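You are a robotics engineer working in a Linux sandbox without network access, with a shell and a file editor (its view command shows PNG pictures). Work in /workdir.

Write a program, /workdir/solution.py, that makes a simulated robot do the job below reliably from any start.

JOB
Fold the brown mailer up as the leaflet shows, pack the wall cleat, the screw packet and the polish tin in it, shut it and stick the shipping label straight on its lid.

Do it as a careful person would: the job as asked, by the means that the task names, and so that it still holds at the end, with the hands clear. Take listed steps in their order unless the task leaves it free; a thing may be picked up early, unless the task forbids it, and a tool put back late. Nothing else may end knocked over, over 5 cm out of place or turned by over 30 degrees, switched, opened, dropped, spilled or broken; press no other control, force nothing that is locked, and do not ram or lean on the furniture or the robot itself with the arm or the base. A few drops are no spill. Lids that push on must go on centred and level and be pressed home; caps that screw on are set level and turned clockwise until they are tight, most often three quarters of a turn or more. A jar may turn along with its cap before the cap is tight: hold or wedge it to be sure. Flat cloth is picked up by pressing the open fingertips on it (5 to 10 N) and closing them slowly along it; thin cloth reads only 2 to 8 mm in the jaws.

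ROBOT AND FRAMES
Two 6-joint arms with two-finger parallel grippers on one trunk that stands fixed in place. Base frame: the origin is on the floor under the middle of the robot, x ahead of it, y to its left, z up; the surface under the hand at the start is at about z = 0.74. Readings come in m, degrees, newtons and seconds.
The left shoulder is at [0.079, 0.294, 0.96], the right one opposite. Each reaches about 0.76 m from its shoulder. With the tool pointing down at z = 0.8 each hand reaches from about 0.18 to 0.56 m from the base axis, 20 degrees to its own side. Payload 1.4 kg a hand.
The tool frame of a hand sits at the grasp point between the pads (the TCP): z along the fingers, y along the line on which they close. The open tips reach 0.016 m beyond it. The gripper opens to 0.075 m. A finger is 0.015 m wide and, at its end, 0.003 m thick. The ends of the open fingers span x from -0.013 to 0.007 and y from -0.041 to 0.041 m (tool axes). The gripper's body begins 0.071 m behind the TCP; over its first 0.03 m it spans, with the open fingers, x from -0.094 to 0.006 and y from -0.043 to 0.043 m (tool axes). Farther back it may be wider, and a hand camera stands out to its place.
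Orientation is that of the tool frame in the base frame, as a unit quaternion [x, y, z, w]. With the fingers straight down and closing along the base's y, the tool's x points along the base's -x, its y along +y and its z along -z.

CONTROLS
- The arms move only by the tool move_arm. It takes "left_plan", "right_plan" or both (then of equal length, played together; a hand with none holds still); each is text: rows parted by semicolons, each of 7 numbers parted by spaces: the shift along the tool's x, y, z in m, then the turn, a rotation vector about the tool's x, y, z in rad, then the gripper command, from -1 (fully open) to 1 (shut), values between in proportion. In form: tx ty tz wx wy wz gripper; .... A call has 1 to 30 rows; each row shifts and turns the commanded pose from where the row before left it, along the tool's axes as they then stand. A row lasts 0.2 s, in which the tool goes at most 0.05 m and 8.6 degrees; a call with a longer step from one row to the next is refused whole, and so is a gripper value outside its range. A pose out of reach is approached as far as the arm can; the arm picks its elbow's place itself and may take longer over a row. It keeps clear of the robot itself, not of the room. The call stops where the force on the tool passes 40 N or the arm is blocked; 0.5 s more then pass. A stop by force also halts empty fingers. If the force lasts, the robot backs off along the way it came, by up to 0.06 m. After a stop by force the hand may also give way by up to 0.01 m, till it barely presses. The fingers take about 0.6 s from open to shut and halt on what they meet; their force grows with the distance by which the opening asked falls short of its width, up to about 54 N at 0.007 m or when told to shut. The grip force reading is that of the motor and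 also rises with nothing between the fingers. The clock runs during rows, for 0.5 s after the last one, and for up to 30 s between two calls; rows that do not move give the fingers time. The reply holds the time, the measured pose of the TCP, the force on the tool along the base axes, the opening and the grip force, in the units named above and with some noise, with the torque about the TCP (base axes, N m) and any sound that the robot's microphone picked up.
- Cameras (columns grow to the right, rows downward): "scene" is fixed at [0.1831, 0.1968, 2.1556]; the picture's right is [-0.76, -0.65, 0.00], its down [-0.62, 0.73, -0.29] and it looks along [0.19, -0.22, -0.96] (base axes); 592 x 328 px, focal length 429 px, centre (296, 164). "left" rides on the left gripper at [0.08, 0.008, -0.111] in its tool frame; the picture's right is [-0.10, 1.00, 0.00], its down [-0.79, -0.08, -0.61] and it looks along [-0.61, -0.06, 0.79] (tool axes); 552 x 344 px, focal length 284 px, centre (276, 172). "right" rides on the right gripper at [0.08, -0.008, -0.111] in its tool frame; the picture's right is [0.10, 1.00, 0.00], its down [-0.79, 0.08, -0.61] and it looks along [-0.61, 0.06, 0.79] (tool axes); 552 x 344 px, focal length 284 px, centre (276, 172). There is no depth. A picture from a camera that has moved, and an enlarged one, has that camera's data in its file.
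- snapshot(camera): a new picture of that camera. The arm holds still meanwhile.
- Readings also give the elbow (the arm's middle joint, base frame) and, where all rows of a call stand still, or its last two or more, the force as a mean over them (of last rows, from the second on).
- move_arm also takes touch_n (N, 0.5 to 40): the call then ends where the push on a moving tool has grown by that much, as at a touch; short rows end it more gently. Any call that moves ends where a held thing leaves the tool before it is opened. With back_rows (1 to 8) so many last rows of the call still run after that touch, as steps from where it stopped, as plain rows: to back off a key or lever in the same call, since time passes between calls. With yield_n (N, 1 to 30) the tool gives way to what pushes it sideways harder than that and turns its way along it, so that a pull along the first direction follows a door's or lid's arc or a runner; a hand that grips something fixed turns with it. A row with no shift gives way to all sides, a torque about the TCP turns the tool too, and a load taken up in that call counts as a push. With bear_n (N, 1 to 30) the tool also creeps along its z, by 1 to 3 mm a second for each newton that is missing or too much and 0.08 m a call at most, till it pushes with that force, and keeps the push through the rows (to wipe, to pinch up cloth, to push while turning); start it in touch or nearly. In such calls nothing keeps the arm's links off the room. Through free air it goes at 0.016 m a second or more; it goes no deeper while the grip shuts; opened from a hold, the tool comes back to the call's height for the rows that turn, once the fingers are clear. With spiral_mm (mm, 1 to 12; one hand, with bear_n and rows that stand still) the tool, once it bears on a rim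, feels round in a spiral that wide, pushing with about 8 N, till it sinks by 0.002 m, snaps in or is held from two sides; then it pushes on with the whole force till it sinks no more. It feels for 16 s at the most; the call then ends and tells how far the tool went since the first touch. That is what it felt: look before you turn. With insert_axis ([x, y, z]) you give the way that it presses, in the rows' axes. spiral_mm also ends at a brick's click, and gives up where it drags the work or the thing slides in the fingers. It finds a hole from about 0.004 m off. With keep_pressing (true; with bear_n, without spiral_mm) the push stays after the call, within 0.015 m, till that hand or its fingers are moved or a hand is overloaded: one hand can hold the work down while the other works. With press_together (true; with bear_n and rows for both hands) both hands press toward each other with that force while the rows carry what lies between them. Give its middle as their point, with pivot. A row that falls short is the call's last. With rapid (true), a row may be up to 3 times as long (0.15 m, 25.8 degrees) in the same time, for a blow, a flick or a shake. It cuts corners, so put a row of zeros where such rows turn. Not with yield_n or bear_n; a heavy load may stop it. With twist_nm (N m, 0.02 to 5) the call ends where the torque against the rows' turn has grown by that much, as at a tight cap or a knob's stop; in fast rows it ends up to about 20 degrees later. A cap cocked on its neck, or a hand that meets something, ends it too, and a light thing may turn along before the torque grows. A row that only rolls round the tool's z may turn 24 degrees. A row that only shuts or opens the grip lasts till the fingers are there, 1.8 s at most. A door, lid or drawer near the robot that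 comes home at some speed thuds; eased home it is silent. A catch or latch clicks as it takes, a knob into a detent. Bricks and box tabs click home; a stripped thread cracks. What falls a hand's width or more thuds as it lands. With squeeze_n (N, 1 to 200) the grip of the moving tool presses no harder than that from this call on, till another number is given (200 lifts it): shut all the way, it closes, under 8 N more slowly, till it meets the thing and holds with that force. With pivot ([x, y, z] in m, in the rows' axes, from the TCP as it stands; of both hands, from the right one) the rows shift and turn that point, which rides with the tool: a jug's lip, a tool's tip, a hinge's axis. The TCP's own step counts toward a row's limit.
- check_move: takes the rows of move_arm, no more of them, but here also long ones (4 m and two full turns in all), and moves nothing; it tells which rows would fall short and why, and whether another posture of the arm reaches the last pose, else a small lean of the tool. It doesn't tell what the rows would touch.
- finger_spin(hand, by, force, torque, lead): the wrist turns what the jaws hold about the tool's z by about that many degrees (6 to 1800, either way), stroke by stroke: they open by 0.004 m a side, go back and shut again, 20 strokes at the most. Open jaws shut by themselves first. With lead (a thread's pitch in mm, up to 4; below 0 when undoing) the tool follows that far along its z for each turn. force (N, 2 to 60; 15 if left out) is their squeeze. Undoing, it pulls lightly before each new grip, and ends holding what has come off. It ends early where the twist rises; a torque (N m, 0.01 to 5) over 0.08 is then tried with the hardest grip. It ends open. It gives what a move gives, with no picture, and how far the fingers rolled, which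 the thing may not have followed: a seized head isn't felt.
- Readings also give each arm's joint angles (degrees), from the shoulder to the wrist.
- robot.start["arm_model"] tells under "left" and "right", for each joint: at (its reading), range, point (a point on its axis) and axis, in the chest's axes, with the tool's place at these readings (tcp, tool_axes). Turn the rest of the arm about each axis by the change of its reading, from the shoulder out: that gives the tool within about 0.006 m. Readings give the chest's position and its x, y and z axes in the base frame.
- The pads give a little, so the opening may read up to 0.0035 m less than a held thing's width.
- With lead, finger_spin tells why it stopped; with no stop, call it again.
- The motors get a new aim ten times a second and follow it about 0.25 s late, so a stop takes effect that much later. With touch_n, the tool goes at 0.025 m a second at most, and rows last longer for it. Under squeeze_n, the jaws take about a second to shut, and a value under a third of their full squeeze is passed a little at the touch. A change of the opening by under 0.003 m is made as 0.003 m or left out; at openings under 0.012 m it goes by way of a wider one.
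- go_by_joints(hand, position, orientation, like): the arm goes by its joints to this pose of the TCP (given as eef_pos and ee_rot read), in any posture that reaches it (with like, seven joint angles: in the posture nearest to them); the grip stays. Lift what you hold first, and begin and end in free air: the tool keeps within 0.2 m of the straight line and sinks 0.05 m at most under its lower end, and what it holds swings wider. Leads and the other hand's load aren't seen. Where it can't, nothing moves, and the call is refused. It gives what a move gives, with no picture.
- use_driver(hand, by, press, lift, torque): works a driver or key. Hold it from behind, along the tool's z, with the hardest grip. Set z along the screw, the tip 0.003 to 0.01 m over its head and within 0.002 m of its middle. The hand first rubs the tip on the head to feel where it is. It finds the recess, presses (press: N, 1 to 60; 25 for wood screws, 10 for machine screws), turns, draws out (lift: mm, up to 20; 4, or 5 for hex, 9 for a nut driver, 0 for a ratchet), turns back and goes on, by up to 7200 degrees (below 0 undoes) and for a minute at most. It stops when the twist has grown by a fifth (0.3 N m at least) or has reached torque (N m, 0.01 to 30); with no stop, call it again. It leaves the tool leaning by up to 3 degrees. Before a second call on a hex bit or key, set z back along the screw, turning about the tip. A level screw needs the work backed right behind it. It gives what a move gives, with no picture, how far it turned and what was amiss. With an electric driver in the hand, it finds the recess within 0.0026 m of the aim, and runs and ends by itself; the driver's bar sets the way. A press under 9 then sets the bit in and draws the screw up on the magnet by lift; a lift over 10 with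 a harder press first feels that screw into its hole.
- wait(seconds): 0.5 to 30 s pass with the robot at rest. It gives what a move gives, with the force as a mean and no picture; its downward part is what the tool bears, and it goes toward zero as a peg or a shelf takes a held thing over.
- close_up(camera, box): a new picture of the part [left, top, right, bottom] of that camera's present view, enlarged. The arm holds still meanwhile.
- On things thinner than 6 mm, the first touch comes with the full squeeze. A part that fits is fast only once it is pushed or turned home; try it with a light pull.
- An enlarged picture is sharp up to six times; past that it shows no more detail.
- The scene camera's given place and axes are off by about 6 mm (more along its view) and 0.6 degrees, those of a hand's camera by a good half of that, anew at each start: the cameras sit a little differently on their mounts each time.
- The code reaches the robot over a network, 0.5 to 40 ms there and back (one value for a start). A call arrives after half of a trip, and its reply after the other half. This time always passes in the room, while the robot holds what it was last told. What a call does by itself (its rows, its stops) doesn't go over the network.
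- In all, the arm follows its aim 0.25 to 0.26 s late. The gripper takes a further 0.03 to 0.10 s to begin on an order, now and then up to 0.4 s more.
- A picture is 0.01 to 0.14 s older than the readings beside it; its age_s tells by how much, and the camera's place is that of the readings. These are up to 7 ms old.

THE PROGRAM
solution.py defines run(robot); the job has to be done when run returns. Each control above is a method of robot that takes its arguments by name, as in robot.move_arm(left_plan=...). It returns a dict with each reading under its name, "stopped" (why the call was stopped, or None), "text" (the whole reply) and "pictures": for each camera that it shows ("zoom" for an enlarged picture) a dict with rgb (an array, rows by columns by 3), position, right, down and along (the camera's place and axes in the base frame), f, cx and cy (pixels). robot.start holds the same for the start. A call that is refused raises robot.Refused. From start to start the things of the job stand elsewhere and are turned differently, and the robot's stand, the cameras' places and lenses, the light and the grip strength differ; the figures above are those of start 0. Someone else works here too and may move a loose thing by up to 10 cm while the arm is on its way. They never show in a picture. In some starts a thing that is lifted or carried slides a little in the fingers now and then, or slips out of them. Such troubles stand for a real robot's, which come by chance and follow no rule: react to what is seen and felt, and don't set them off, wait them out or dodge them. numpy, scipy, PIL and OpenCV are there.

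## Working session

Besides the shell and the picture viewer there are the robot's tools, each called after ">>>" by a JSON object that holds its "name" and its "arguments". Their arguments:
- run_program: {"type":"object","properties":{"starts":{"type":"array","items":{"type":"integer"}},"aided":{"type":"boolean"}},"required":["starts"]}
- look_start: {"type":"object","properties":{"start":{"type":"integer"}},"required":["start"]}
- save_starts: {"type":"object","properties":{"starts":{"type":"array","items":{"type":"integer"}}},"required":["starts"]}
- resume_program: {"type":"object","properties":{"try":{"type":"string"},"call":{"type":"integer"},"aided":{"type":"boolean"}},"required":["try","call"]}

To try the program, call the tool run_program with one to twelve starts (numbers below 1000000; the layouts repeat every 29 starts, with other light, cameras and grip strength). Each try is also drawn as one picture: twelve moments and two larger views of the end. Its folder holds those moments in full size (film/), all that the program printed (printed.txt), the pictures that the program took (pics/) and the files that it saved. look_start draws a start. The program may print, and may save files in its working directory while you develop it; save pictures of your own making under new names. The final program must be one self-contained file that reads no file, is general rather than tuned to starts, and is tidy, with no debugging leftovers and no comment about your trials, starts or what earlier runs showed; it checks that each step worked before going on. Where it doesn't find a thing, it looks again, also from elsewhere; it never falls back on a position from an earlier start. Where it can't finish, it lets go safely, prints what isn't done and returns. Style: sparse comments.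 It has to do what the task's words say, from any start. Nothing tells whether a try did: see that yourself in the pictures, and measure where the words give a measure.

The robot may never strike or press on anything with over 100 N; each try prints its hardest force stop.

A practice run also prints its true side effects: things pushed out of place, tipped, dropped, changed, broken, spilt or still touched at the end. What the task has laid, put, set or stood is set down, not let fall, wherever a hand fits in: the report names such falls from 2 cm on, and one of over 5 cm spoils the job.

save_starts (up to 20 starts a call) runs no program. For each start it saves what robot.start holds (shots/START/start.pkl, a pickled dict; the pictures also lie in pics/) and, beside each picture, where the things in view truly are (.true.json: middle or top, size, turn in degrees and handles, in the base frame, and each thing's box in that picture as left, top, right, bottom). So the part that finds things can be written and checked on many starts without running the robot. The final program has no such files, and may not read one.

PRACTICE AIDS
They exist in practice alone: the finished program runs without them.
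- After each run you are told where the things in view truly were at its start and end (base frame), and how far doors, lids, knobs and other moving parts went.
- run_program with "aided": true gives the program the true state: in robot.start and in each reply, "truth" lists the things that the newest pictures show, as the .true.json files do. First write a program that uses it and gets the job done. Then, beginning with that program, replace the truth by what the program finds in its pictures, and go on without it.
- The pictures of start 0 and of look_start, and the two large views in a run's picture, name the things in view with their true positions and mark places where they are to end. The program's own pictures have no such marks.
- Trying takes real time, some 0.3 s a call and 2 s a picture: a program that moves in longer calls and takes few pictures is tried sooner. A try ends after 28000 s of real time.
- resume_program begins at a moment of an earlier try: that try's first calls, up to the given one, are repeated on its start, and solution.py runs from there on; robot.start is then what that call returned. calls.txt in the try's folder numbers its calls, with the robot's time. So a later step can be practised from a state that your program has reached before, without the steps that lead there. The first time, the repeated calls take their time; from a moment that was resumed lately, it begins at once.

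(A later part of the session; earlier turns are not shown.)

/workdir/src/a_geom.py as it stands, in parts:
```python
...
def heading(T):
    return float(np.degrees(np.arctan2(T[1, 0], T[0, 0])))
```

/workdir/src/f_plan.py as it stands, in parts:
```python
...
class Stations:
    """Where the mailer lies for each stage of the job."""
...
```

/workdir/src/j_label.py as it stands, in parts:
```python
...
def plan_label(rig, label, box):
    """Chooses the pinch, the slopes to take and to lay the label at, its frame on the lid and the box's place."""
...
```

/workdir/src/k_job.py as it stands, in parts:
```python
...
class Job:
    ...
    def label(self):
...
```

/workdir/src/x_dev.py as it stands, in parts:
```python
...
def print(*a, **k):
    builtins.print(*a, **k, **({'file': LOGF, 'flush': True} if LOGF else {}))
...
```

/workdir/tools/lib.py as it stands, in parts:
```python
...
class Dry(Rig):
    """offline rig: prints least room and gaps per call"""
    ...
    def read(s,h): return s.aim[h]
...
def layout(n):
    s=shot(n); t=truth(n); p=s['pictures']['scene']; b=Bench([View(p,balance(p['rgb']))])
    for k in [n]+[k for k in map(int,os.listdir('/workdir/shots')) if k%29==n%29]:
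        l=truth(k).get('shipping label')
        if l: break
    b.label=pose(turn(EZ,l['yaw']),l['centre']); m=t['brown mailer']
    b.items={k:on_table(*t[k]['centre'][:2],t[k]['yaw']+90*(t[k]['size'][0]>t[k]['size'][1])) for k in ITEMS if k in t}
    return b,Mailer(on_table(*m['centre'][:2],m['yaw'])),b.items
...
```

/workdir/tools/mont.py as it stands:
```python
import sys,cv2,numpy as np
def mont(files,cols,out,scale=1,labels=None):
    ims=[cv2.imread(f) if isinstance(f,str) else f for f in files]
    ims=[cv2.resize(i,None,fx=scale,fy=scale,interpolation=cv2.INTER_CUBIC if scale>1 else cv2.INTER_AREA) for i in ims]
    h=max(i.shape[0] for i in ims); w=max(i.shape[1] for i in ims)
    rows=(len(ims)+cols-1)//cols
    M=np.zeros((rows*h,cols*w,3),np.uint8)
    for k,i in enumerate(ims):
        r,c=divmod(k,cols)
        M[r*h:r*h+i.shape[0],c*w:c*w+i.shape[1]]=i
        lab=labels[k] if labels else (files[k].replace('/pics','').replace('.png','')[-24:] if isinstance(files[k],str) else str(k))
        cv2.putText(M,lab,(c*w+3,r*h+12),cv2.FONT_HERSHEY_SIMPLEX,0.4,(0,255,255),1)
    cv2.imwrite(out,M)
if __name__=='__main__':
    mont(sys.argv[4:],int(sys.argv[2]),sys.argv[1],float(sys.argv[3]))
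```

```bash
cd /workdir && for s in 1 2 9 3; do echo == $s; sed -n '/CK 8/,$p' runs/083_start$s/log.txt | grep -v '^ *File\|^    \|\^^\|sight \|^Traceback' | cut -c1-200 | grep -v press | head -42; done
```

```text
== 1
CK 8 402 t 748.8
[405] label 0.99 [ 474.2 -406.5  815. ] [ 474.9 -407.2  813.3] -53.7 [-0.9  8.1] [0.479, -0.401, 0.815]
[405] plan -90 -40 45 45 0.00 [430.   -0.2] -50.0
[411] shove 8 8 [-0.6  0.8 -0.3] [-3.5  1.7 12.6] 39 [0. 0. 0.] [-0.9 -1.4 -0.5] [-2.8 -1.3 11.9] 39 [0. 0. 0.]
[412]   end [  1.5 -10.4   1.1] [-2.7  5.2  3.9] [12.1  2.9  4.1] [-4.  -2.2  0.3] [430.   -0.2] -50.0
[416] seen [402.7 -13.8] -81.2 0.50 | (404 -15 -81 0) Linner=99 Lwing=92 Louter=90 Ltop=80 Rfe=90 Rinner=99 Rwing=92 Router=90 Rtop=81
[422] shove 7 7 [-0.7  0.3 -0.1] [-1.9  0.8 12. ] 39 [0. 0. 0.] [-1.2 -0.2 -0.4] [-1.2 -0.5  7.2] 39 [0. 0. 0.]
[423]   end [-0.5 -6.4  0.4] [-0.5  6.5  6.6] [10.9  6.4  3.5] [-4.  -3.5  0.5] [430.   -0.2] -50.0
[427] seen [406.1 -16.3] -76.0 0.48 | (407 -17 -76 0) Linner=99 Lwing=92 Louter=90 Ltop=80 Rfe=90 Rinner=99 Rwing=92 Router=90 Rtop=81
[433] shove 6 6 [-1.   0.8  0. ] [-3.   2.4 10.6] 39 [0. 0. 0.] [-0.8  0.2 -0.4] [-2.8 -2.2  7.6] 39 [0. 0. 0.]
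[434]   end [-0.7 -6.1  0.5] [-0.5  5.7  7.8] [10.3  7.2  4.8] [-4.6 -3.3  0.9] [430.   -0.2] -50.0
[440] seen [407.7 -17.1] -71.0 0.43 | (409 -19 -71 0) front=89 Linner=99 Lwing=92 Louter=90 Ltop=80 lid=91 Rfe=90 Rinner=99 Rwing=92 Router=90 Rtop=81 tuck=89
[447] shove 6 6 [-0.6  0.9 -0.3] [-2.5  1.1 12.2] 39 [0. 0. 0.] [ 0.  -0.4 -1. ] [-4.9 -2.5 10.8] 39 [ 0.7 -0.2 -1.9]
[448]   end [ 7.1 -0.3 -0.8] [-6.1  1.8 16.8] [10.9  7.4  2.9] [-2.5 -1.3  0.2] [430.   -0.2] -50.0
[454] seen [421.2 -13.9] -66.5 0.34 | (422 -15 -66 0) front=89 Linner=99 Lwing=92 Louter=90 Ltop=80 lid=83 Rfe=90 Rinner=99 Rwing=92 Router=90 Rtop=81 tuck=96
[457] label 1.00 [ 472.7 -406.8  815. ] [ 475.  -407.4  812.8] -53.7 [0.4 7.5] [0.479, -0.401, 0.815]
[457] plan -90 -40 45 45 0.00 [430.  -13.9] -50.0
[464] shove 5 5 [0.3 0.5 0.3] [-4.6  2.  10.2] 39 [ 1.4  0.6 -0.5] [-1.9  0.  -0.3] [-1.9 -0.6  6.2] 39 [0. 0. 0.]
[465]   end [-1.8 -8.9  0.5] [-0.8  4.6  7.4] [10.5  6.1  4.8] [-4.7 -3.1  0.5] [430.  -13.9] -50.0
[471] seen [420.9 -27. ] -61.2 0.48 | (422 -27 -61 0) front=89 Linner=99 Lwing=92 Louter=90 Ltop=80 lid=91 Rfe=90 Rinner=99 Rwing=92 Router=90 Rtop=81 tuck=89
[478] shove 4 4 [-0.9  1.3  0.2] [-2.1  0.9 10.4] 39 [0. 0. 0.] [-1.  -0.4 -0.9] [-6.1 -3.2 10.4] 39 [ 0.   0.3 -1.7]
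[479]   end [2.1 3.4 0. ] [ 0.8 -3.8  4.1] [8.4 9.5 2.3] [-4.8 -3.   0.6] [430.  -13.9] -50.0
[485] seen [422.3 -10.1] -55.3 0.36 | (423 -11 -55 0) front=89 Linner=99 Lwing=92 Louter=90 Ltop=80 lid=87 Rfe=90 Rinner=99 Rwing=92 Router=90 Rtop=81 tuck=93
[493] shove 3 3 [ 0.9  0.3 -0.3] [-6.5  3.  12.4] 39 [ 1.4  0.8 -1.3] [ 0.1  0.3 -0.5] [-4.7 -3.   6.9] 39 [ 0.8  1.4 -1.3]
[494]   end [ 4.3 -9.6  1.4] [-3.1  4.9  5.1] [10.9 -3.5  1.2] [-4.7 -1.9  2.2] [430.  -13.9] -50.0
[500] seen [435.5 -19.7] -50.5 0.38 | (436 -20 -50 0) front=89 Linner=99 Lwing=92 Louter=90 Ltop=80 lid=80 Rfe=90 Rinner=99 Rwing=92 Router=90 Rtop=81 tuck=98
[503] label 1.00 [ 472.1 -406.8  815. ] [ 474.4 -407.1  813.2] -53.6 [1.1 7.6] [0.479, -0.401, 0.815]
[503] plan -90 -40 45 45 0.00 [435.5 -19.7] -50.5
[503] tight travel right 12.7
[508] ready [-28.4 -37.2  -8.3] [-0.8 -1.   2.1] 31.4 None
[511] pinched [-27.1 -29.4  14.5] [0.6 1.3 3.5] 0.20 None
[516] seen [435.9 -19.5] -50.2 0.38 | (436 -20 -50 0) front=89 Linner=99 Lwing=92 Louter=90 Ltop=80 lid=80 Rfe=90 Rinner=99 Rwing=92 Router=90 Rtop=81 tuck=98
[520] in hand 0.91 [-3.2  4.9 -2.1] [-0.5 10.9  0.5]
[520] aim 10.3 [10.3  2.7  0. ] [0. 0. 8.]
[525] laid [-14.4 -29.4  21.7] [-1.5  0.6  4.3] 0.00 None
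[528] thumb [-0.9 23.3  4.6] [ 1.8  1.6 12.4]
[530] left [ -8.4 -74.2  46.7] [ 2.7  3.3 -2. ] 8.2 None
[556] seen [434.8 -20.9] -48.8 0.43 | (436 -21 -49 0) front=89 Linner=99 Lwing=92 Louter=90 Ltop=80 lid=91 Rfe=90 Rinner=99 Rwing=92 Router=90 Rtop=81 tuck=89
[557] stuck 1.00 [8.9 8.9 0.3] [ 0.1 -0.   6.3]
<run_path>.Trouble: the label does not lie straight on the lid

None back=91 front=89 Lwing=92 Louter=90 Ltop=80 lid=91 Rfe=90 Rinner=99 Rwing=92 Router=90 Rtop=81 tuck=89
== 2
CK 8 370 t 700.0
[373] label 0.96 [ 487.2 -429.5  815. ] [ 486.7 -429.6  815.3] -54.8 [-1.3  7.3] [0.49, -0.423, 0.815]
[373] plan -90 -40 45 45 0.00 [430.  -2.] -50.0
[380] shove 8 8 [ 0.4  1.5 -0.6] [-1.9  1.1  9.8] 39 [-0.8 -1.4  0.1] [-0.2  0.3 -0.7] [-6.7 -3.2 12.2] 39 [0. 0. 0.]
[381]   end [ 6.7 -9.3  2.3] [-2.3  3.5  1.9] [13.1  5.8  3. ] [-5.9 -3.3  1.9] [430.  -2.] -50.0
[387] seen [429.3   0.9] -65.7 0.40 | (429 1 -66 0) back=90 front=89 Linner=99 Lwing=92 Louter=90 Ltop=80 lid=88 Rinner=98 Rwing=93 Router=90 Rtop=81 tuck=91
[397] shove 4 4 [-0.7  1.5 -0.9] [-5.8  4.  11.1] 39 [-0.3 -1.6 -0.6] [-1.6 -1.3 -0.4] [-0.8 -0.6  7.4] 39 [-0.2 -1.1  2.1]
[398]   end [-0.1 -7.3  0.1] [1.5 2.5 4.7] [12.1  7.   3.1] [-4.5 -1.5  1.2] [430.  -2.] -50.0
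[404] seen [430.   -9.5] -54.8 0.45 | (430 -9 -54 0) back=91 front=89 Linner=99 Lwing=92 Louter=90 Ltop=80 lid=91 Rinner=98 Rwing=93 Router=90 Rtop=81 tuck=89
[414] shove 3 3 [ 0.8 -0.8 -0.4] [-1.3  1.4  8.2] 39 [ 0.4 -3.3 -0.2] [ 0.2 -1.  -0.3] [-0.3  0.5  9.2] 39 [-1.1 -1.3 -0.2]
[415]   end [ 1.1  4.8 -0.9] [ 3.3 -2.9  5.4] [ 4.8 10.5  1.2] [-4.1 -4.5  3.2] [430.  -2.] -50.0
[421] seen [428.5   8.1] -48.2 0.43 | (428 8 -48 0) back=91 front=89 Linner=99 Lwing=92 Louter=90 Ltop=80 lid=89 Rinner=98 Rwing=93 Router=90 Rtop=81 tuck=91
[424] label 0.97 [ 486.9 -429.7  815. ] [ 487.1 -429.2  815.4] -54.7 [1.  6.2] [0.49, -0.423, 0.815]
[424] plan -90 -40 45 45 0.00 [428.5   8.1] -48.2
[429] ready [-26.5 -35.6  -7.4] [ 1.5 -0.7 -3. ] 31.0 None
[432] pinched [-27.2 -30.4  15.6] [ 1.9 -1.1  2.9] 0.00 None
[435] seen [428.4   8. ] -48.1 0.45 | (428 8 -48 0) back=91 front=89 Linner=99 Lwing=92 Louter=90 Ltop=80 lid=89 Rinner=98 Rwing=93 Router=90 Rtop=81 tuck=91
[440] in hand 0.89 [-3.9 -6.9 -0.3] [-1.1 13.7  0.2]
[440] aim 22.0 [13.   2.4  0. ] [ 0.   0.  10.5]
[445] laid [-10.3 -27.   15.9] [-0.8  0.1  3.8] 0.00 None
[448] thumb [-4.1 27.1  2.6] [-3.8  3.5 10.6]
[450] left [  0.1 -80.4  48.1] [ 0.1  1.1 -3.2] 8.1 None
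[474] seen [429.1   8.1] -47.9 0.47 | (428 8 -48 0) back=91 front=89 Linner=99 Lwing=92 Louter=90 Ltop=80 lid=91 Rinner=98 Rwing=93 Router=90 Rtop=81 tuck=89
[475] stuck 1.00 [9.7 7.5 0. ] [ 2.  -0.   9.3]
<run_path>.Trouble: the label does not lie straight on the lid

(428 8 -48 0) back=91 front=89 Linner=99 Lwing=92 Louter=90 Ltop=80 lid=91 Rfe=90 Rinner=98 Rwing=93 Router=90 Rtop=81 tuck=89
== 9
CK 8 366 t 686.9
[369] label 0.95 [ 329.2 -397.1  815. ] [ 327.6 -397.1  818.7] -72.5 [1.3 1.6] [0.331, -0.395, 0.815]
[369] plan 90 -20 75 55 0.00 [365.1  -2.4] -84.7
  [372] STOPPED stopped in row 3 (right hand): the force on the tool passed its limit at 40 N (the readings are from after the stop); the commanded pose is now the measured one
Looking again, as stopped in row 3 (right hand): the force on the tool passed its limit at 40 N (the readings are from after the stop); the commanded pose is now the measured one
[379] label 0.99 [ 329.2 -396.7  815. ] [ 327.5 -397.1  818.6] -72.6 [-0.2  0.8] [0.331, -0.395, 0.815]
[379] plan 90 -20 75 55 0.00 [365.1  -2.4] -84.7
  [382] STOPPED stopped in row 3 (right hand): the force on the tool passed its limit at 40 N (the readings are from after the stop); the commanded pose is now the measured one
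Looking again, as stopped in row 3 (right hand): the force on the tool passed its limit at 40 N (the readings are from after the stop); the commanded pose is now the measured one
[389] label 0.99 [ 329.1 -396.7  815. ] [ 327.5 -398.   818. ] -72.6 [1.  1.7] [0.331, -0.395, 0.815]
[389] plan 90 -20 75 55 0.00 [365.1  -2.4] -84.7
  [392] STOPPED stopped in row 3 (right hand): the force on the tool passed its limit at 40 N (the readings are from after the stop); the commanded pose is now the measured one
Looking again, as stopped in row 3 (right hand): the force on the tool passed its limit at 40 N (the readings are from after the stop); the commanded pose is now the measured one
[399] label 0.99 [ 328.7 -397.7  815. ] [ 327.8 -397.3  818.3] -72.6 [-0.5  1.2] [0.331, -0.395, 0.815]
[399] plan 90 -20 75 55 0.00 [365.1  -2.4] -84.7
  [402] STOPPED stopped in row 3 (right hand): the force on the tool passed its limit at 40 N (the readings are from after the stop); the commanded pose is now the measured one
Looking again, as stopped in row 3 (right hand): the force on the tool passed its limit at 40 N (the readings are from after the stop); the commanded pose is now the measured one
[409] label 1.00 [ 329.3 -396.9  815. ] [ 327.7 -397.   818.3] -72.6 [0.  1.7] [0.331, -0.395, 0.815]
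[409] plan 90 -20 75 55 0.00 [365.1  -2.4] -84.7
  [412] STOPPED stopped in row 3 (right hand): the force on the tool passed its limit at 40 N (the readings are from after the stop); the commanded pose is now the measured one
Looking again, as stopped in row 3 (right hand): the force on the tool passed its limit at 40 N (the readings are from after the stop); the commanded pose is now the measured one
<run_path>.Trouble: the label does not come off its feeder

None back=91 front=89 Linner=98 Lwing=92 Louter=90 Ltop=81 lid=91 Rinner=98 Rwing=92 Router=90 Rtop=81 tuck=89
== 3
CK 8 578 t 979.8
[581] label 1.00 [ 432.4 -474.4  815. ] [ 432.5 -474.7  814.6] -102.9 [-0.3  3.7] [0.434, -0.47, 0.815]
[581] plan 90 0 45 45 0.00 [378.8  -0.6] -86.4
[585] ready [ -0.3 -36.2  -7.6] [-1.   1.8  3. ] 31.0 None
[588] pinched [  1.2 -27.1  15.3] [1.  0.1 2. ] 0.20 None
[593] seen [378.4  -0.6] -86.5 0.33 | (378 2 -86 0) back=91 front=89 Lbe=90 Linner=99 Lwing=92 Louter=90 Ltop=80 lid=91 Rinner=98 Router=90 Rtop=81 tuck=89
[598] in hand 0.92 [-1.2  6.9 -5.1] [-1.4 -1.  -0.9]
[598] aim 8.1 [0.3 4.8 0. ] [ 0.   0.  -0.1]
[603] laid [  2.  -28.4  21.5] [ 0.1 -0.3  2.4] 0.20 None
[606] thumb [21.3 26.7  2.1] [-1.8  2.4 13.8]
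[608] left [  0.4 -73.3  42.5] [ 1.2  0.4 -2.3] 8.4 None
[634] seen [377.9   0.2] -87.0 0.35 | (378 3 -87 0) front=89 Lbe=90 Linner=99 Lwing=92 Louter=90 Ltop=80 lid=91 Rinner=98 Rwing=93 Router=90 Rtop=81 tuck=89
[635] stuck 1.00 [ 3.7  5.7 -0.4] [ 0.  -0.   1.1]
CK 9 635 t 1081.9
```

```bash
cd /workdir && grep -H -A4 -E '\] plan ' runs/0[6-8]*/log.txt runs/0[6-8]*/printed.txt 2>/dev/null | grep -E 'plan|ready|pinched|STOPPED' | cut -c1-170 | grep -v 083_start9 | head -70
```

```text
runs/079_start5/log.txt:[485] plan 90 0 45 45 0.00 [376.3   2. ] -87.5
runs/079_start5/log.txt-[489] ready [  0.9 -37.   -8.4] [-1.6 -2.8  3.6] 31.0 None
runs/079_start5/log.txt-[492] pinched [ -3.9 -28.3  13. ] [-1.2 -2.   1.8] 0.30 None
runs/080_start3/log.txt:[484] plan 90 0 45 45 0.00 [377.6  -4.1] -88.2
runs/080_start3/log.txt-[487] ready [  0.8 -37.2  -7.5] [-2.4  1.   2.6] 31.0 None
runs/080_start3/log.txt-  [490] STOPPED stopped in row 5 (right hand): the force on the tool passed its limit at 40 N (the readings are from after the stop); the commande
runs/083_start1/log.txt:[405] plan -90 -40 45 45 0.00 [430.   -0.2] -50.0
runs/083_start1/log.txt:[457] plan -90 -40 45 45 0.00 [430.  -13.9] -50.0
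runs/083_start1/log.txt:[503] plan -90 -40 45 45 0.00 [435.5 -19.7] -50.5
runs/083_start1/log.txt-[508] ready [-28.4 -37.2  -8.3] [-0.8 -1.   2.1] 31.4 None
runs/083_start1/log.txt-[511] pinched [-27.1 -29.4  14.5] [0.6 1.3 3.5] 0.20 None
runs/083_start2/log.txt:[373] plan -90 -40 45 45 0.00 [430.  -2.] -50.0
runs/083_start2/log.txt:[424] plan -90 -40 45 45 0.00 [428.5   8.1] -48.2
runs/083_start2/log.txt-[429] ready [-26.5 -35.6  -7.4] [ 1.5 -0.7 -3. ] 31.0 None
runs/083_start2/log.txt-[432] pinched [-27.2 -30.4  15.6] [ 1.9 -1.1  2.9] 0.00 None
runs/083_start3/log.txt:[581] plan 90 0 45 45 0.00 [378.8  -0.6] -86.4
runs/083_start3/log.txt-[585] ready [ -0.3 -36.2  -7.6] [-1.   1.8  3. ] 31.0 None
runs/083_start3/log.txt-[588] pinched [  1.2 -27.1  15.3] [1.  0.1 2. ] 0.20 None
```

View /workdir/runs/083_start28/pics/417_left.png

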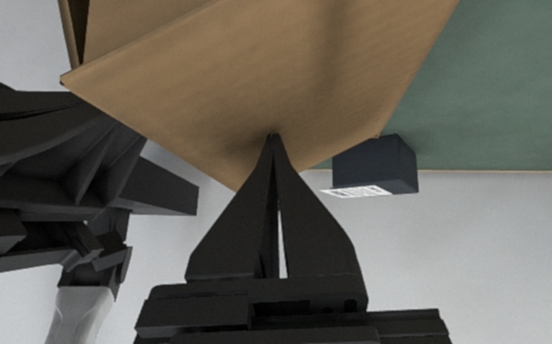

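View /workdir/runs/083_start28/pics/418_right.png

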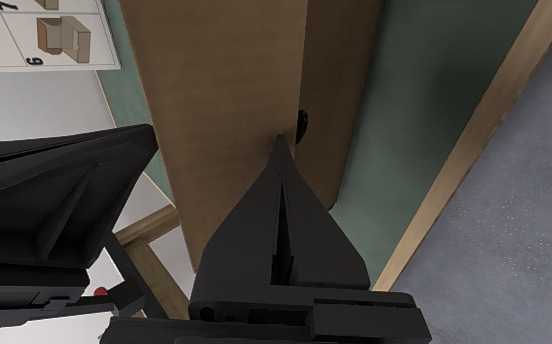

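View /workdir/runs/083_start28/film.png

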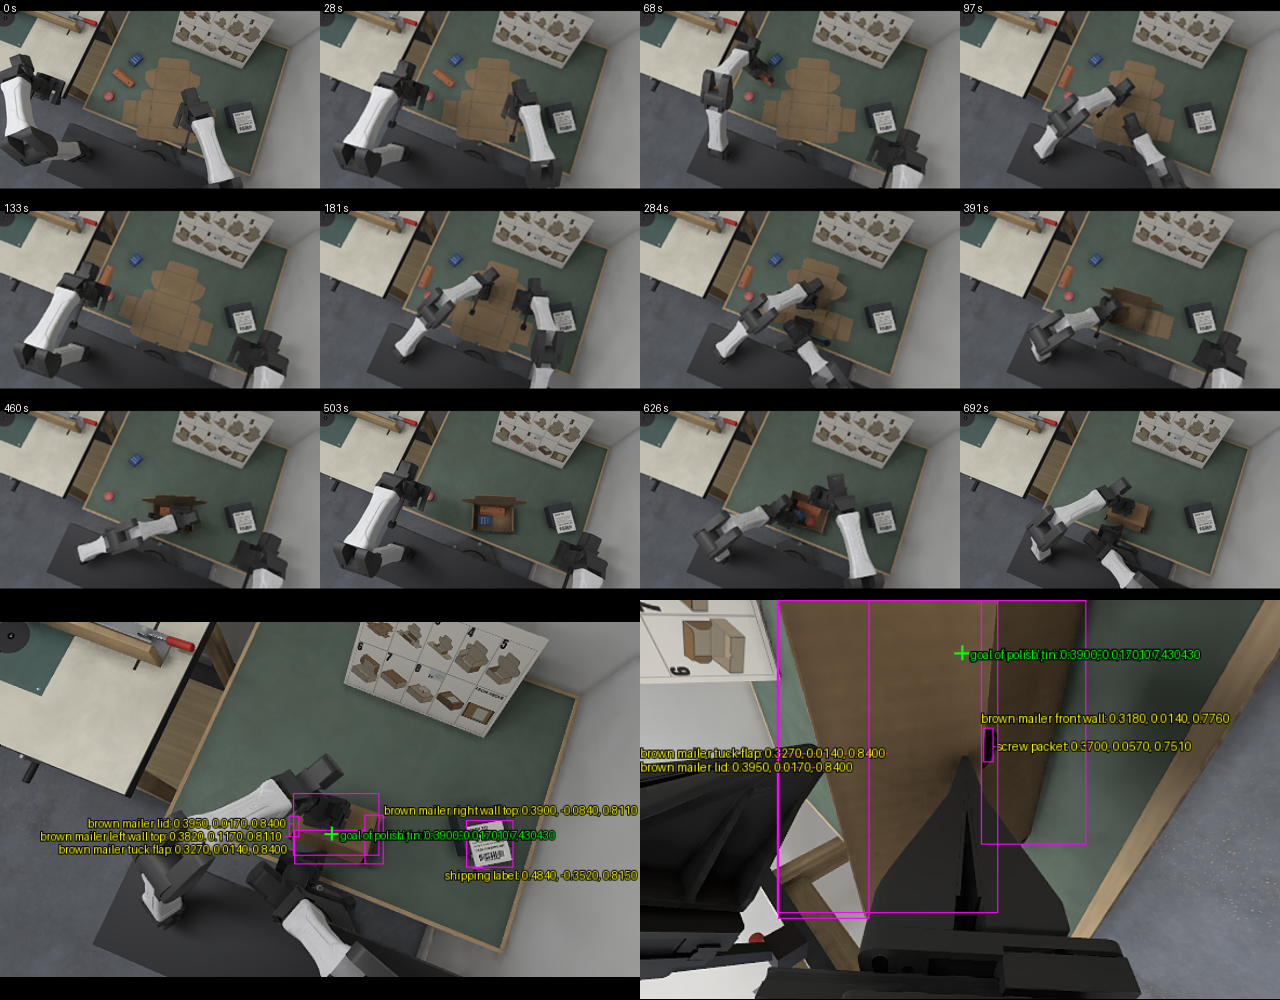

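```bash
cd /workdir && cat tools/lib.py; cat src/d_xlabel.py; ls tools; ls shots | wc -l
```

```text
import glob,pickle,json,sys,os
sys.path.insert(0,'/workdir/tools')
for _f in sorted(glob.glob('/workdir/src/[a-w]_*.py'))+['/workdir/src/x_dev.py']:
    exec(compile(open(_f).read(),_f,'exec'))
from mont import mont
def shot(n): return pickle.load(open('/workdir/shots/%d/start.pkl'%n,'rb'))
def truth(n): return {t['name']:t for t in json.load(open(sorted(glob.glob('/workdir/shots/%d/pics/*scene*.true.json'%n))[0]))['things']}
def loadck(f):
    global STATE
    STATE=base64.b64encode(open(f,'rb').read()); return restore(None)
def loadpic(f):
    j=json.load(open(f.replace('.png','.json'))); j['rgb']=cv2.imread(f)[...,::-1].copy(); return j

# ---- offline collision model
def _seg(a,b,n): return np.linspace(np.array(a,float),np.array(b,float),n)
def _finger():
    P=[]
    for z in list(np.arange(16,-20,-4.0))+list(np.arange(-20,-65,-7.0)):
        xm=np.interp(-z,[-16,-8,0,12,24,35,42,49,54,64],[-6,-12,-22,-34,-46,-58,-68,-82,-94,-94]); t=np.interp(-z,[-16,55],[2.5,20])
        for x in np.linspace(xm,6,max(2,int((6-xm)/10)+1)):
            P+= [(x,0,z),(x,t,z)]
    return np.array(P)
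FING=_finger()
BODY=np.array([(x,y,z) for x in np.linspace(-94,6,8) for y in np.linspace(-45,45,7) for z in (-64,-80,-95)]
  +[(-44+30*cosd(a),30*sind(a),z) for a in range(0,360,30) for z in (-105,-125,-145)]
  +[(80+a,b,-111+c) for a in (-15,15) for b in (-21,0,21) for c in (-15,15)]+[(x,y,-111) for x in range(-10,80,12) for y in (-6,6)],float)
def hand_pts(T,w,fingers=True):
    F=[FING*(1,s,1)+(0,s*w*500,0) for s in (-1,1)]
    if fingers=='only': return apply(T,np.vstack(F)*MM)
    if not fingers: F=[f[f[:,2]<-20] for f in F]
    return apply(T,np.vstack(F+[BODY])*MM)
def arm_balls(arm,T):
    q,_=arm.inverse(arm.to_read(T)); _,(s,e,p,w),R4=arm.chain(q)
    C=np.vstack([_seg(e,p,7),_seg(p,w,3),w+R4[:,2]*0.04,w+R4[:,2]*0.075,w-R4[:,2]*0.02]); return C,np.r_[[0.035]*7,[0.038]*3,0.033,0.033,0.03]
def poly_dist(o,p):
    a,b=o,np.roll(o,-1,0); d=b-a
    t=np.clip(((p[:,None]-a)*d).sum(-1)/(d*d).sum(-1),0,1)
    return np.linalg.norm(p[:,None]-a-t[...,None]*d,axis=-1).min(1)*~inside(o,p)
def panel_gaps(m,P,r=0,names=None):
    fr=m.frames(); out={}
    for n in names or NAMES:
        q=apply(inv(fr[n]),P); out[n]=float((np.hypot(poly_dist(PANELS[n][3],q[:,:2]),q[:,2]-CARD/2)-CARD/2-r).min())*1000
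    return out
def body_gap(P,r=0): return float((np.maximum(P[:,0]-0.162,P[:,2]-0.862)-r).min())*1000
def report(arm,T,w,m=None,skip=(),fingers=True):
    H=hand_pts(T,w,fingers); C,r=arm_balls(arm,T)
    o=dict(room=arm.room(arm.to_read(T)),table=min((hand_pts(T,w,False)[:,2]-TABLE).min(),(C[:,2]-r-TABLE).min())*1000,body=min(body_gap(H),body_gap(C[5:],r[5:])))
    if m is not None:
        names=[n for n in NAMES if n not in skip]
        g=panel_gaps(m,H,names=names or ["floor"]); g2=panel_gaps(m,C,r,names=names or ["floor"]); g={k:min(g[k],g2[k]) for k in g}
        k=min(g,key=g.get); o[k]=g[k]
    return o
def fmt(o): return ' '.join('%s=%.0f'%kv for kv in o.items())
def arms_gap(arms,Ts,ws):
    S=[]
    for h in HANDS:
        H=hand_pts(Ts[h],ws[h]); C,r=arm_balls(arms[h],Ts[h]); S.append((np.vstack([H,C]),np.r_[np.zeros(len(H)),r]))
    from scipy.spatial.distance import cdist
    return float((cdist(S[0][0],S[1][0])-S[0][1][:,None]-S[1][1]).min())*1000
def draw(m,hands,eye,at,arms=None,f=700,size=(460,360),label=''):
    """hands: list of (hand,T,w); eye, at in mailer mm"""
    eye,at=m.at(*eye),m.at(*at); z=unit(at-eye); x=unit(np.cross(z,EZ if abs(z[2])<0.99 else m.way(0,1))); C=inv(pose(np.c_[x,np.cross(z,x),z],eye))
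    im=np.full((size[1],size[0],3),(90,120,80),np.uint8); zb=np.full(im.shape[:2],0.0)
    U,V=np.meshgrid((np.arange(size[0])-size[0]/2)/f,(np.arange(size[1])-size[1]/2)/f)
    def face(P,col):
        q=apply(C,P); n=np.cross(q[1]-q[0],q[2]-q[0])
        for k in range(3,len(q)):
            if norm(n)<1e-9: n=np.cross(q[1]-q[0],q[k]-q[0])
        if norm(n)<1e-12 or q[:,2].min()<0.02: return
        n=unit(n); px=np.round((q[:,:2]/q[:,2:]*f+np.array(size)/2)*16).astype(np.int32)
        mk=np.zeros(im.shape[:2],np.uint8); cv2.fillPoly(mk,[px],1,shift=4); cv2.polylines(mk,[px],True,2,shift=4)
        iz=(n[0]*U+n[1]*V+n[2])/(n@q[0]+1e-12); iz=np.clip(iz,1/q[:,2].max(),1/q[:,2].min()); ok=(mk>0)&(iz>zb-1e-4); zb[ok]=iz[ok]
        im[ok]=np.array(col)*(0.6+0.4*abs(n@unit((0.3,-0.5,-0.8)))); im[ok&(mk==2)]=np.array(col)*0.45
    def prism(T,A,B,col):
        A,B=apply(T,np.array(A,float)),apply(T,np.array(B,float)); face(A,col); face(B,col)
        for i in range(len(A)): face(np.array([A[i-1],A[i],B[i]]),col); face(np.array([A[i-1],B[i],B[i-1]]),col)
    def box(T,lo,hi,col): prism(T,*[[vec(x,y,z)*MM for x,y in ((lo[0],lo[1]),(hi[0],lo[1]),(hi[0],hi[1]),(lo[0],hi[1]))] for z in (lo[2],hi[2])],col)
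    for n,T in m.frames().items():
        o=PANELS[n][3]
        for zz,col in ((0,(110,150,200)),(CARD,(130,190,235))): face(apply(T,np.c_[o,np.full(len(o),zz)]),col)
    for h,T,w in hands:
        col=(200,120,120) if h=='left' else (120,120,210)
        ol=[(6,16),(-6,16),(-22,0),(-58,-35),(-94,-54),(-94,-64),(6,-64)]
        for s in (-1,1): prism(T,[vec(x,s*w*500,z)*MM for x,z in ol],[vec(x,s*(w*500+2.5+(16-z)*17.5/71),z)*MM for x,z in ol],col)
        box(T,(-94,-45,-95),(6,45,-64),col); box(T,(-70,-26,-190),(-18,26,-95),col); box(T,(66,-14,-125),(94,14,-97),(60,60,60)); box(T,(-18,-4,-115),(66,4,-107),(60,60,60))
    cv2.putText(im,label,(3,size[1]-5),cv2.FONT_HERSHEY_SIMPLEX,0.4,(255,255,255),1)
    return im
ARMS={h:Arm(h,shot(16)) for h in HANDS}

class Dry(Rig):
    """offline rig: prints least room and gaps per call"""
    def __init__(s,m=None,skip=(),quiet=False):
        s.arm={h:Arm(h,shot(16)) for h in HANDS}; s.aim={h:parked(h) for h in HANDS}; s.grip=dict.fromkeys(HANDS,-1.0); s.m=m; s.skip=skip; s.n=0; s.worst={}; s.quiet=quiet; s.shots=[]; s.bench=None
    def read(s,h): return s.aim[h]
    def force(s,h): return vec(0,0,18)
    def width(s,h): return (1-s.grip[h])/2*JAW
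    def play(s,tracks,**o):
        W={}
        for k in range(max(map(len,tracks.values()))):
            ws={h:s.width(h) for h in HANDS}
            for h,t in tracks.items():
                s.aim[h]=t[k][0]; ws[h]=(1-t[k][1])/2*JAW
            r={}
            for h in tracks:
                r.update({h[0]+':'+a:b for a,b in report(s.arm[h],s.aim[h],ws[h],s.m,s.skip,fingers=False).items()})
            r['arms']=arms_gap(s.arm,s.aim,ws)
            for a,b in r.items(): W[a]=min(W.get(a,1e9),b); s.worst[a]=min(s.worst.get(a,1e9),b)
        s.n+=1; s.shots.append([(h,s.aim[h].copy(),s.width(h)) for h in HANDS])
        bad={a:b for a,b in W.items() if b<(8 if 'room' in a else 20)}
        if bad and not s.quiet: print(' ',s.n,fmt(bad))
def dbg(*a,**k): pass
def dbl(*a,**k): pass
Dry.pause=lambda s,t:None
Dry.where=lambda s,h:s.goal(h)
def layout(n):
    s=shot(n); t=truth(n); p=s['pictures']['scene']; b=Bench([View(p,balance(p['rgb']))])
    for k in [n]+[k for k in map(int,os.listdir('/workdir/shots')) if k%29==n%29]:
        l=truth(k).get('shipping label')
        if l: break
    b.label=pose(turn(EZ,l['yaw']),l['centre']); m=t['brown mailer']
    b.items={k:on_table(*t[k]['centre'][:2],t[k]['yaw']+90*(t[k]['size'][0]>t[k]['size'][1])) for k in ITEMS if k in t}
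    return b,Mailer(on_table(*m['centre'][:2],m['yaw'])),b.items
def dbg_note(*a,**k): pass
dbg_travel=dbg_seen=dbg_item=dbg_label=dbg_note
def overlay(v,m,col=(0,255,255)):
    im=np.ascontiguousarray(v.rgb.clip(0,255).astype(np.uint8)[...,::-1])
    for c in m.corners().values(): cv2.polylines(im,[np.round(v.project(c)*16).astype(np.int32)],True,col,1,cv2.LINE_AA,4)
    return im
def pics(run,kind='zoom'): return sorted(glob.glob(f'/workdir/runs/{run}/pics/*_{kind}.png'))
def sview(rig,f):
    v=View(loadpic(f),rig.gain['scene']); v.T=rig.scene.T; return v


LABEL = vec(92, 100) * MM
FEEDER = vec((-60, -31), (60, -31), (60, 91), (-60, 91)) * MM
FEEDER_TOP = TABLE + 0.075


def rectangle(size):
    return vec((-1, -1), (1, -1), (1, 1), (-1, 1)) * size / 2


def unprinted(view, at):
    """The picture's brightness with fine print at this place wiped out."""
    width = 2 * int(4 * MM * view.f / norm(at - view.T[:3, 3])) + 3
    return cv2.morphologyEx(view.light, cv2.MORPH_CLOSE, np.ones((width, width), np.uint8))


def find_label(view, bench):
    """Best match for a white, printed label on a dark feeder on the mat: its pose, with y into the feeder."""
    step, half = 3 * MM, 46
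    low = vec(bench.front, bench.right) - half * step
    pixels = view.project(grid(low, vec(bench.back, (bench.left + bench.right) / 2) + half * step, step, FEEDER_TOP))
    light = np.log(view.sample(view.light, pixels, 60) + 10).astype(np.float32)
    white = cv2.morphologyEx(light, cv2.MORPH_CLOSE, np.ones((5, 5), np.uint8))
    green = view.sample(view.green, pixels, 0) > 0.06
    grey = ~green & (view.sample(view.warm, pixels, 1) < 0.09)

    def mean(image, shape):
        return cv2.matchTemplate(np.float32(image), shape / shape.sum(), cv2.TM_CCORR)

    best = (-np.inf, None)
    for yaw in range(-134, -45, 4):
        label, body, both, around = (stencil(outlines, yaw, step, half) for outlines in (
            [rectangle(LABEL - 0.006)], [FEEDER * 0.95], [rectangle(LABEL + 0.008)], [FEEDER * 1.25]))
        rest = body * (1 - both)
        match = ((mean(white, label) - mean(white, rest)) * np.minimum(mean(white - light, label) / 0.08, 1)
                 * mean(grey, label) * mean(grey, rest) ** 2 * mean(green, around * (1 - body) * (1 - both)))
        _, score, _, spot = cv2.minMaxLoc(match)
        if score > best[0]:
            best = (score, pose(turn(EZ, yaw), (*(low + (vec(*spot) + half) * step), FEEDER_TOP)))
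    return best[1]


def fit_label(views, start, sd, spans=(8, 4, 2, 1.5)):
    """Fits a flat label's pose to its edges (spans in mm); also the share of the edges that fit."""
    corners = flat(rectangle(LABEL))
    points = np.concatenate([np.linspace(a, b, 22)[1:-1] for a, b in zip(corners, np.roll(corners, -1, 0))])
    out = np.repeat([-EY, EX, EY, -EX], 20, 0)
    images = [unprinted(view, start[:3, 3]) for view in views]
    x = np.zeros(6)
    for span in spans:
        T, found = start @ nudge(x * sd), []
        for view, image in zip(views, images):
            s = np.arange(-span - 1, span + 1.01, 0.25)
            line = view.sample(image, view.project(apply(T, points[:, None] + s[:, None] * MM * out[:, None])))
            drop = np.nan_to_num(line[:, :-8] - line[:, 8:]).clip(0)
            peak = (drop * (drop > 0.7 * drop.max(1)[:, None])) ** 2
            offset = peak @ s[4:-4] / (peak.sum(1) + 1e-9)
            ok = drop.max(1) > 0.1 * np.nan_to_num(line).max(1) + 1
            found.append((view, view.rays(view.project(apply(T, points + offset[:, None] * MM * out)))[ok], ok))

        def misfit(x):
            back, r = inv(start @ nudge(x * sd)), []
            for view, rays, ok in found:
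                eye, d = apply(back, view.T[:3, 3]), rays @ back[:3, :3].T
                r.append(((eye - d * eye[2] / d[:, 2:] - points[ok]) * out[ok]).sum(1) / MM)
            return np.concatenate(r)

        x = least_squares(lambda x: np.r_[misfit(x) / (0.2 * span), x], x, loss='cauchy').x
    return start @ nudge(x * sd), (np.abs(misfit(x)) < 1.2).sum() / len(points) / len(views)


class Bench:
    """The free part of the table, up to the leaflet's foot, and the label on its feeder."""

    def __init__(self, views):
        step, low = 5 * MM, vec(0.1, -0.95)
        ground = grid(low, (1.15, 0.75), step, TABLE)
        mat, paper = np.zeros(ground.shape[:2], bool), np.ones(ground.shape[:2], bool)
        for view in views:
            pixels = view.project(ground)
            mat |= view.sample(view.green, pixels, 0) > 0.07
            paper &= (view.sample(view.light, pixels, 0) > 1.35 * MAT.mean()) & (view.sample(view.warm, pixels, 1) < 0.08)
        mat = cv2.morphologyEx(np.uint8(mat), cv2.MORPH_OPEN, np.ones((3, 3), np.uint8))
        x, y = ground[..., 0], ground[..., 1]
        mat &= np.abs(y - (y * mat).sum() / (mat.sum() + 1)) < 0.65
        xs, ys = x[0, mat.sum(0) > 15], y[mat.sum(1) > 15, 0]
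        if len(xs) < 50 or len(ys) < 50:
            raise Trouble('the table is not to be seen')
        self.front, self.right, self.left = xs[0], ys[0], ys[-1]
        paper &= (x > self.front + 0.35) & (x < xs[-1]) & (y > self.right + 0.02) & (y < self.left - 0.02)
        count, parts, stats, _ = cv2.connectedComponentsWithStats(np.uint8(paper))
        self.back = x[parts == 1 + stats[1:, cv2.CC_STAT_AREA].argmax()].min() if count > 1 else xs[-1]
        self.label, self.items = None, {}

    def holds(self, place):
        return self.front - 0.02 < place[0, 3] < self.back + 0.2 and self.right < place[1, 3] < self.left + 0.02

    def clearance(self, centres, radii):
        """The least room between spheres and the feeder, the leaflet and what stands on either side of the table."""
        x, y, z = centres.T
        rooms = [self.back + 0.35 * (z - TABLE) - x, y - self.right + 0.025,
                 np.max([self.left + 0.05 - y, self.front - 0.02 - x, z - np.where(x > 0.55, 1.0, 0.89)], 0)]
        if self.label is not None:
            p = apply(inv(self.label), centres)
            rooms.append(np.hypot(distance_to(FEEDER, p[:, :2]), p[:, 2].clip(0)))
        return (np.min(rooms, 0) - radii).min()
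build.py
cal1.py
cal2.py
caldata.py
calfit.py
fit0.py
kin.py
lib.py
log.py
mont.py
reach.py
recal.py
rect.py
show.sh
stage.py
sub.py
49
```

```bash
cd /workdir && cat > /tmp/pl.py <<'E'
exec(open('/workdir/tools/lib.py').read())
D=Dry(quiet=True)
LB={}
for n in range(29):
    b,m,it=layout(n); D.bench=b; st=Stations(b)
    LB[n]=(b,st)
    try:
        p,take,lay,spot,place=plan_label(D,b.label,st.shutting)
        print(n,b.label[:2,3]*1000,round(heading(b.label)),'| roll',p.roll,'lean',p.lean,'take',take,'lay',lay,'flip',round(heading(spot)),place[:2,3]*1000,round(heading(place)),flush=True)
    except Trouble as e: print(n,e)
pickle.dump({n:(vars(b),vars(s)) for n,(b,s) in LB.items()},open('/tmp/lb.pkl','wb'))
E
time python3 /tmp/pl.py; grep -n 'def locate_label' -A32 src/*.py | cut -d- -f3- ; grep -n 'def on_feeder' -A14 src/*.py | cut -d- -f3-
```

```text
0 [ 534. -397.] -81 | roll 90 lean 0 take 45 lay 45 flip 0 [378.   0.] -90
1 [ 479. -401.] -53 | roll -90 lean -40 take 45 lay 45 flip 0 [430.   0.] -50
2 [ 490. -423.] -54 | roll -90 lean -20 take 55 lay 45 flip 0 [430.   0.] -50
3 [ 434. -470.] -103 | roll 90 lean 0 take 45 lay 45 flip 0 [378.   0.] -90
4 [ 402. -331.] -116 | roll 90 lean 0 take 45 lay 45 flip 0 [378.   16.5] -90
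5 [ 335. -348.] -122 | roll 90 lean 0 take 45 lay 45 flip 0 [378.   0.] -90
6 [ 560. -459.] -115 | roll 90 lean 0 take 45 lay 45 flip 0 [378.   0.] -90
7 [ 447. -383.] -107 | roll 90 lean 0 take 45 lay 45 flip 0 [378.   0.] -90
8 [ 537. -392.] -74 | roll 90 lean -20 take 45 lay 45 flip 0 [378.   0.] -90
9 [ 331. -395.] -73 | roll 90 lean -20 take 75 lay 45 flip 0 [378.   0.] -90
10 [ 418. -390.] -94 | roll 90 lean 0 take 45 lay 45 flip 0 [378.   0.] -90
11 [ 428. -390.] -64 | roll -90 lean -20 take 45 lay 45 flip 0 [430.   0.] -50
12 [ 352. -382.] -80 | roll 90 lean -20 take 65 lay 45 flip 0 [378.   0.] -90
13 [ 498. -425.] -74 | roll 90 lean -20 take 45 lay 45 flip 0 [378.   0.] -90
14 [ 248. -387.] -108 | roll 90 lean -20 take 75 lay 45 flip 0 [378.   0.] -90
15 [ 397. -412.] -88 | roll 90 lean 0 take 45 lay 45 flip 0 [378.   0.] -90
16 [ 490. -328.] -81 | roll 90 lean 0 take 45 lay 45 flip 0 [378.   25.5] -90
17 [ 451. -588.] -101 | roll 90 lean 0 take 35 lay 45 flip 0 [378.   0.] -90
18 [ 400. -392.] -70 | roll 90 lean -20 take 55 lay 45 flip 0 [378.   0.] -90
19 [ 394. -358.] -76 | roll 90 lean -20 take 55 lay 45 flip 0 [378.    2.2] -90
20 [ 310. -445.] -61 | roll -90 lean -40 take 75 lay 45 flip 0 [430.   0.] -50
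21 [ 382. -481.] -90 | roll 90 lean -20 take 55 lay 45 flip 0 [378.   0.] -90
22 [ 340. -440.] -67 | roll -90 lean -20 take 55 lay 45 flip 0 [430.   0.] -50
23 [ 263. -363.] -118 | roll 90 lean 0 take 65 lay 45 flip 0 [378.   0.] -90
24 [ 387. -387.] -110 | roll 90 lean 0 take 45 lay 45 flip 0 [378.   0.] -90
25 [ 281. -387.] -102 | roll 90 lean 0 take 65 lay 45 flip 0 [378.   0.] -90
26 [ 333. -376.] -88 | roll 90 lean 0 take 65 lay 45 flip 0 [378.   0.] -90
27 [ 343. -327.] -105 | roll 90 lean 0 take 55 lay 45 flip 0 [378.  19.] -90
28 [ 484. -352.] -58 | roll 90 lean -20 take 35 lay 45 flip 0 [378.   27.1] -90
src/f_calib.py:20:def locate_label(rig, mailer):
    """Looks closely where the label was last seen, then where other views suggest that it is."""
    def spots():
        if rig.bench.label is not None:
            yield rig.bench.label[:3, 3]
        for aside in (vec(0, 0, 0), vec(0, 0.19, 0), vec(0.06, -0.06, 0)):
            for camera in ('scene', 'right'):
                travel(rig, 'right', shifted(parked('right'), aside), mailer, JAW)
                yield find_label(rig.look(camera), rig.bench)[:3, 3]

    for spot in spots():
        label, share = on_feeder(rig, spot, mailer)
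        if 0.3 < share < 0.8 or share >= 0.8 and norm(label[:3, 3] - spot) > 0.02:
            label, share = on_feeder(rig, label[:3, 3], mailer)
        if share > 0.7:
            rig.bench.label = label
            return label
    raise Trouble('the label is not to be seen')


def survey(rig):
    """Finds the blank; returns it with the scene camera's pose relative to it, and that pose's information."""
    for aside in (vec(0, 0, 0), vec(-0.05, 0.03, 0)):
        rig.move({hand: [shifted(parked(hand), aside * (1, SIDE[hand], 1))] for hand in HANDS}, rest=1)
        view = rig.look('scene')
        mailer, score = find_mailer(view, Mailer(on_table(0.45, 0, 0)), range(-180, 180, 3))
        close = rig.zoom(rim_points(mailer))
        close.T = fit_flat([view], mailer, (5, 3, 2))[0]
        T, info, count = fit_flat([close], mailer, (6, 3, 2, 2))
        dbg_note('survey', score, count)
        if score > 0.4 and count > 150:
            return mailer, inv(mailer.place) @ T, info
    raise Trouble('the flat mailer is not to be seen')
src/f_calib.py:5:def on_feeder(rig, spot, mailer):
    """Fits the label to the right hand's view of a spot; also the share of its edges that fit."""
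    arm = rig.arm['right']
    yaw = np.degrees(np.arctan2(*(spot - arm.base)[1::-1]))
    poses = [tool(leaning(yaw + more, lean), spot, apply(arm.camera, (0, -0.07, 0.27)))
             for lean in (0, 10, -10, 20, 30) for more in (0, 30)]
    travel(rig, 'right', max(poses, key=lambda T: min(rig.ease('right', T, mailer), 40)), mailer)
    rig.pause(0.5)
    view, sd = rig.look('right'), vec(0.015, 0.015, 0.002, 0.008, 0.008, 0.15)
    label, share = max((fit_label([view], pose(turn(EZ, yaw), spot), sd, (20, 12, 6, 3, 2)) for yaw in range(-130, -49, 16)),
                       key=lambda fit: fit[1])
    dbg_note('label', share, spot * 1000, label[:3, 3] * 1000, heading(label), label[:2, 2] * 1000, fresh().get('shipping label', {}).get('centre'))
    return pose(turn(EZ, heading(label)), view.on_level(view.project(label[:3, 3]), FEEDER_TOP)), share


real	0m12.291s
user	0m11.673s
sys	0m0.298s
```

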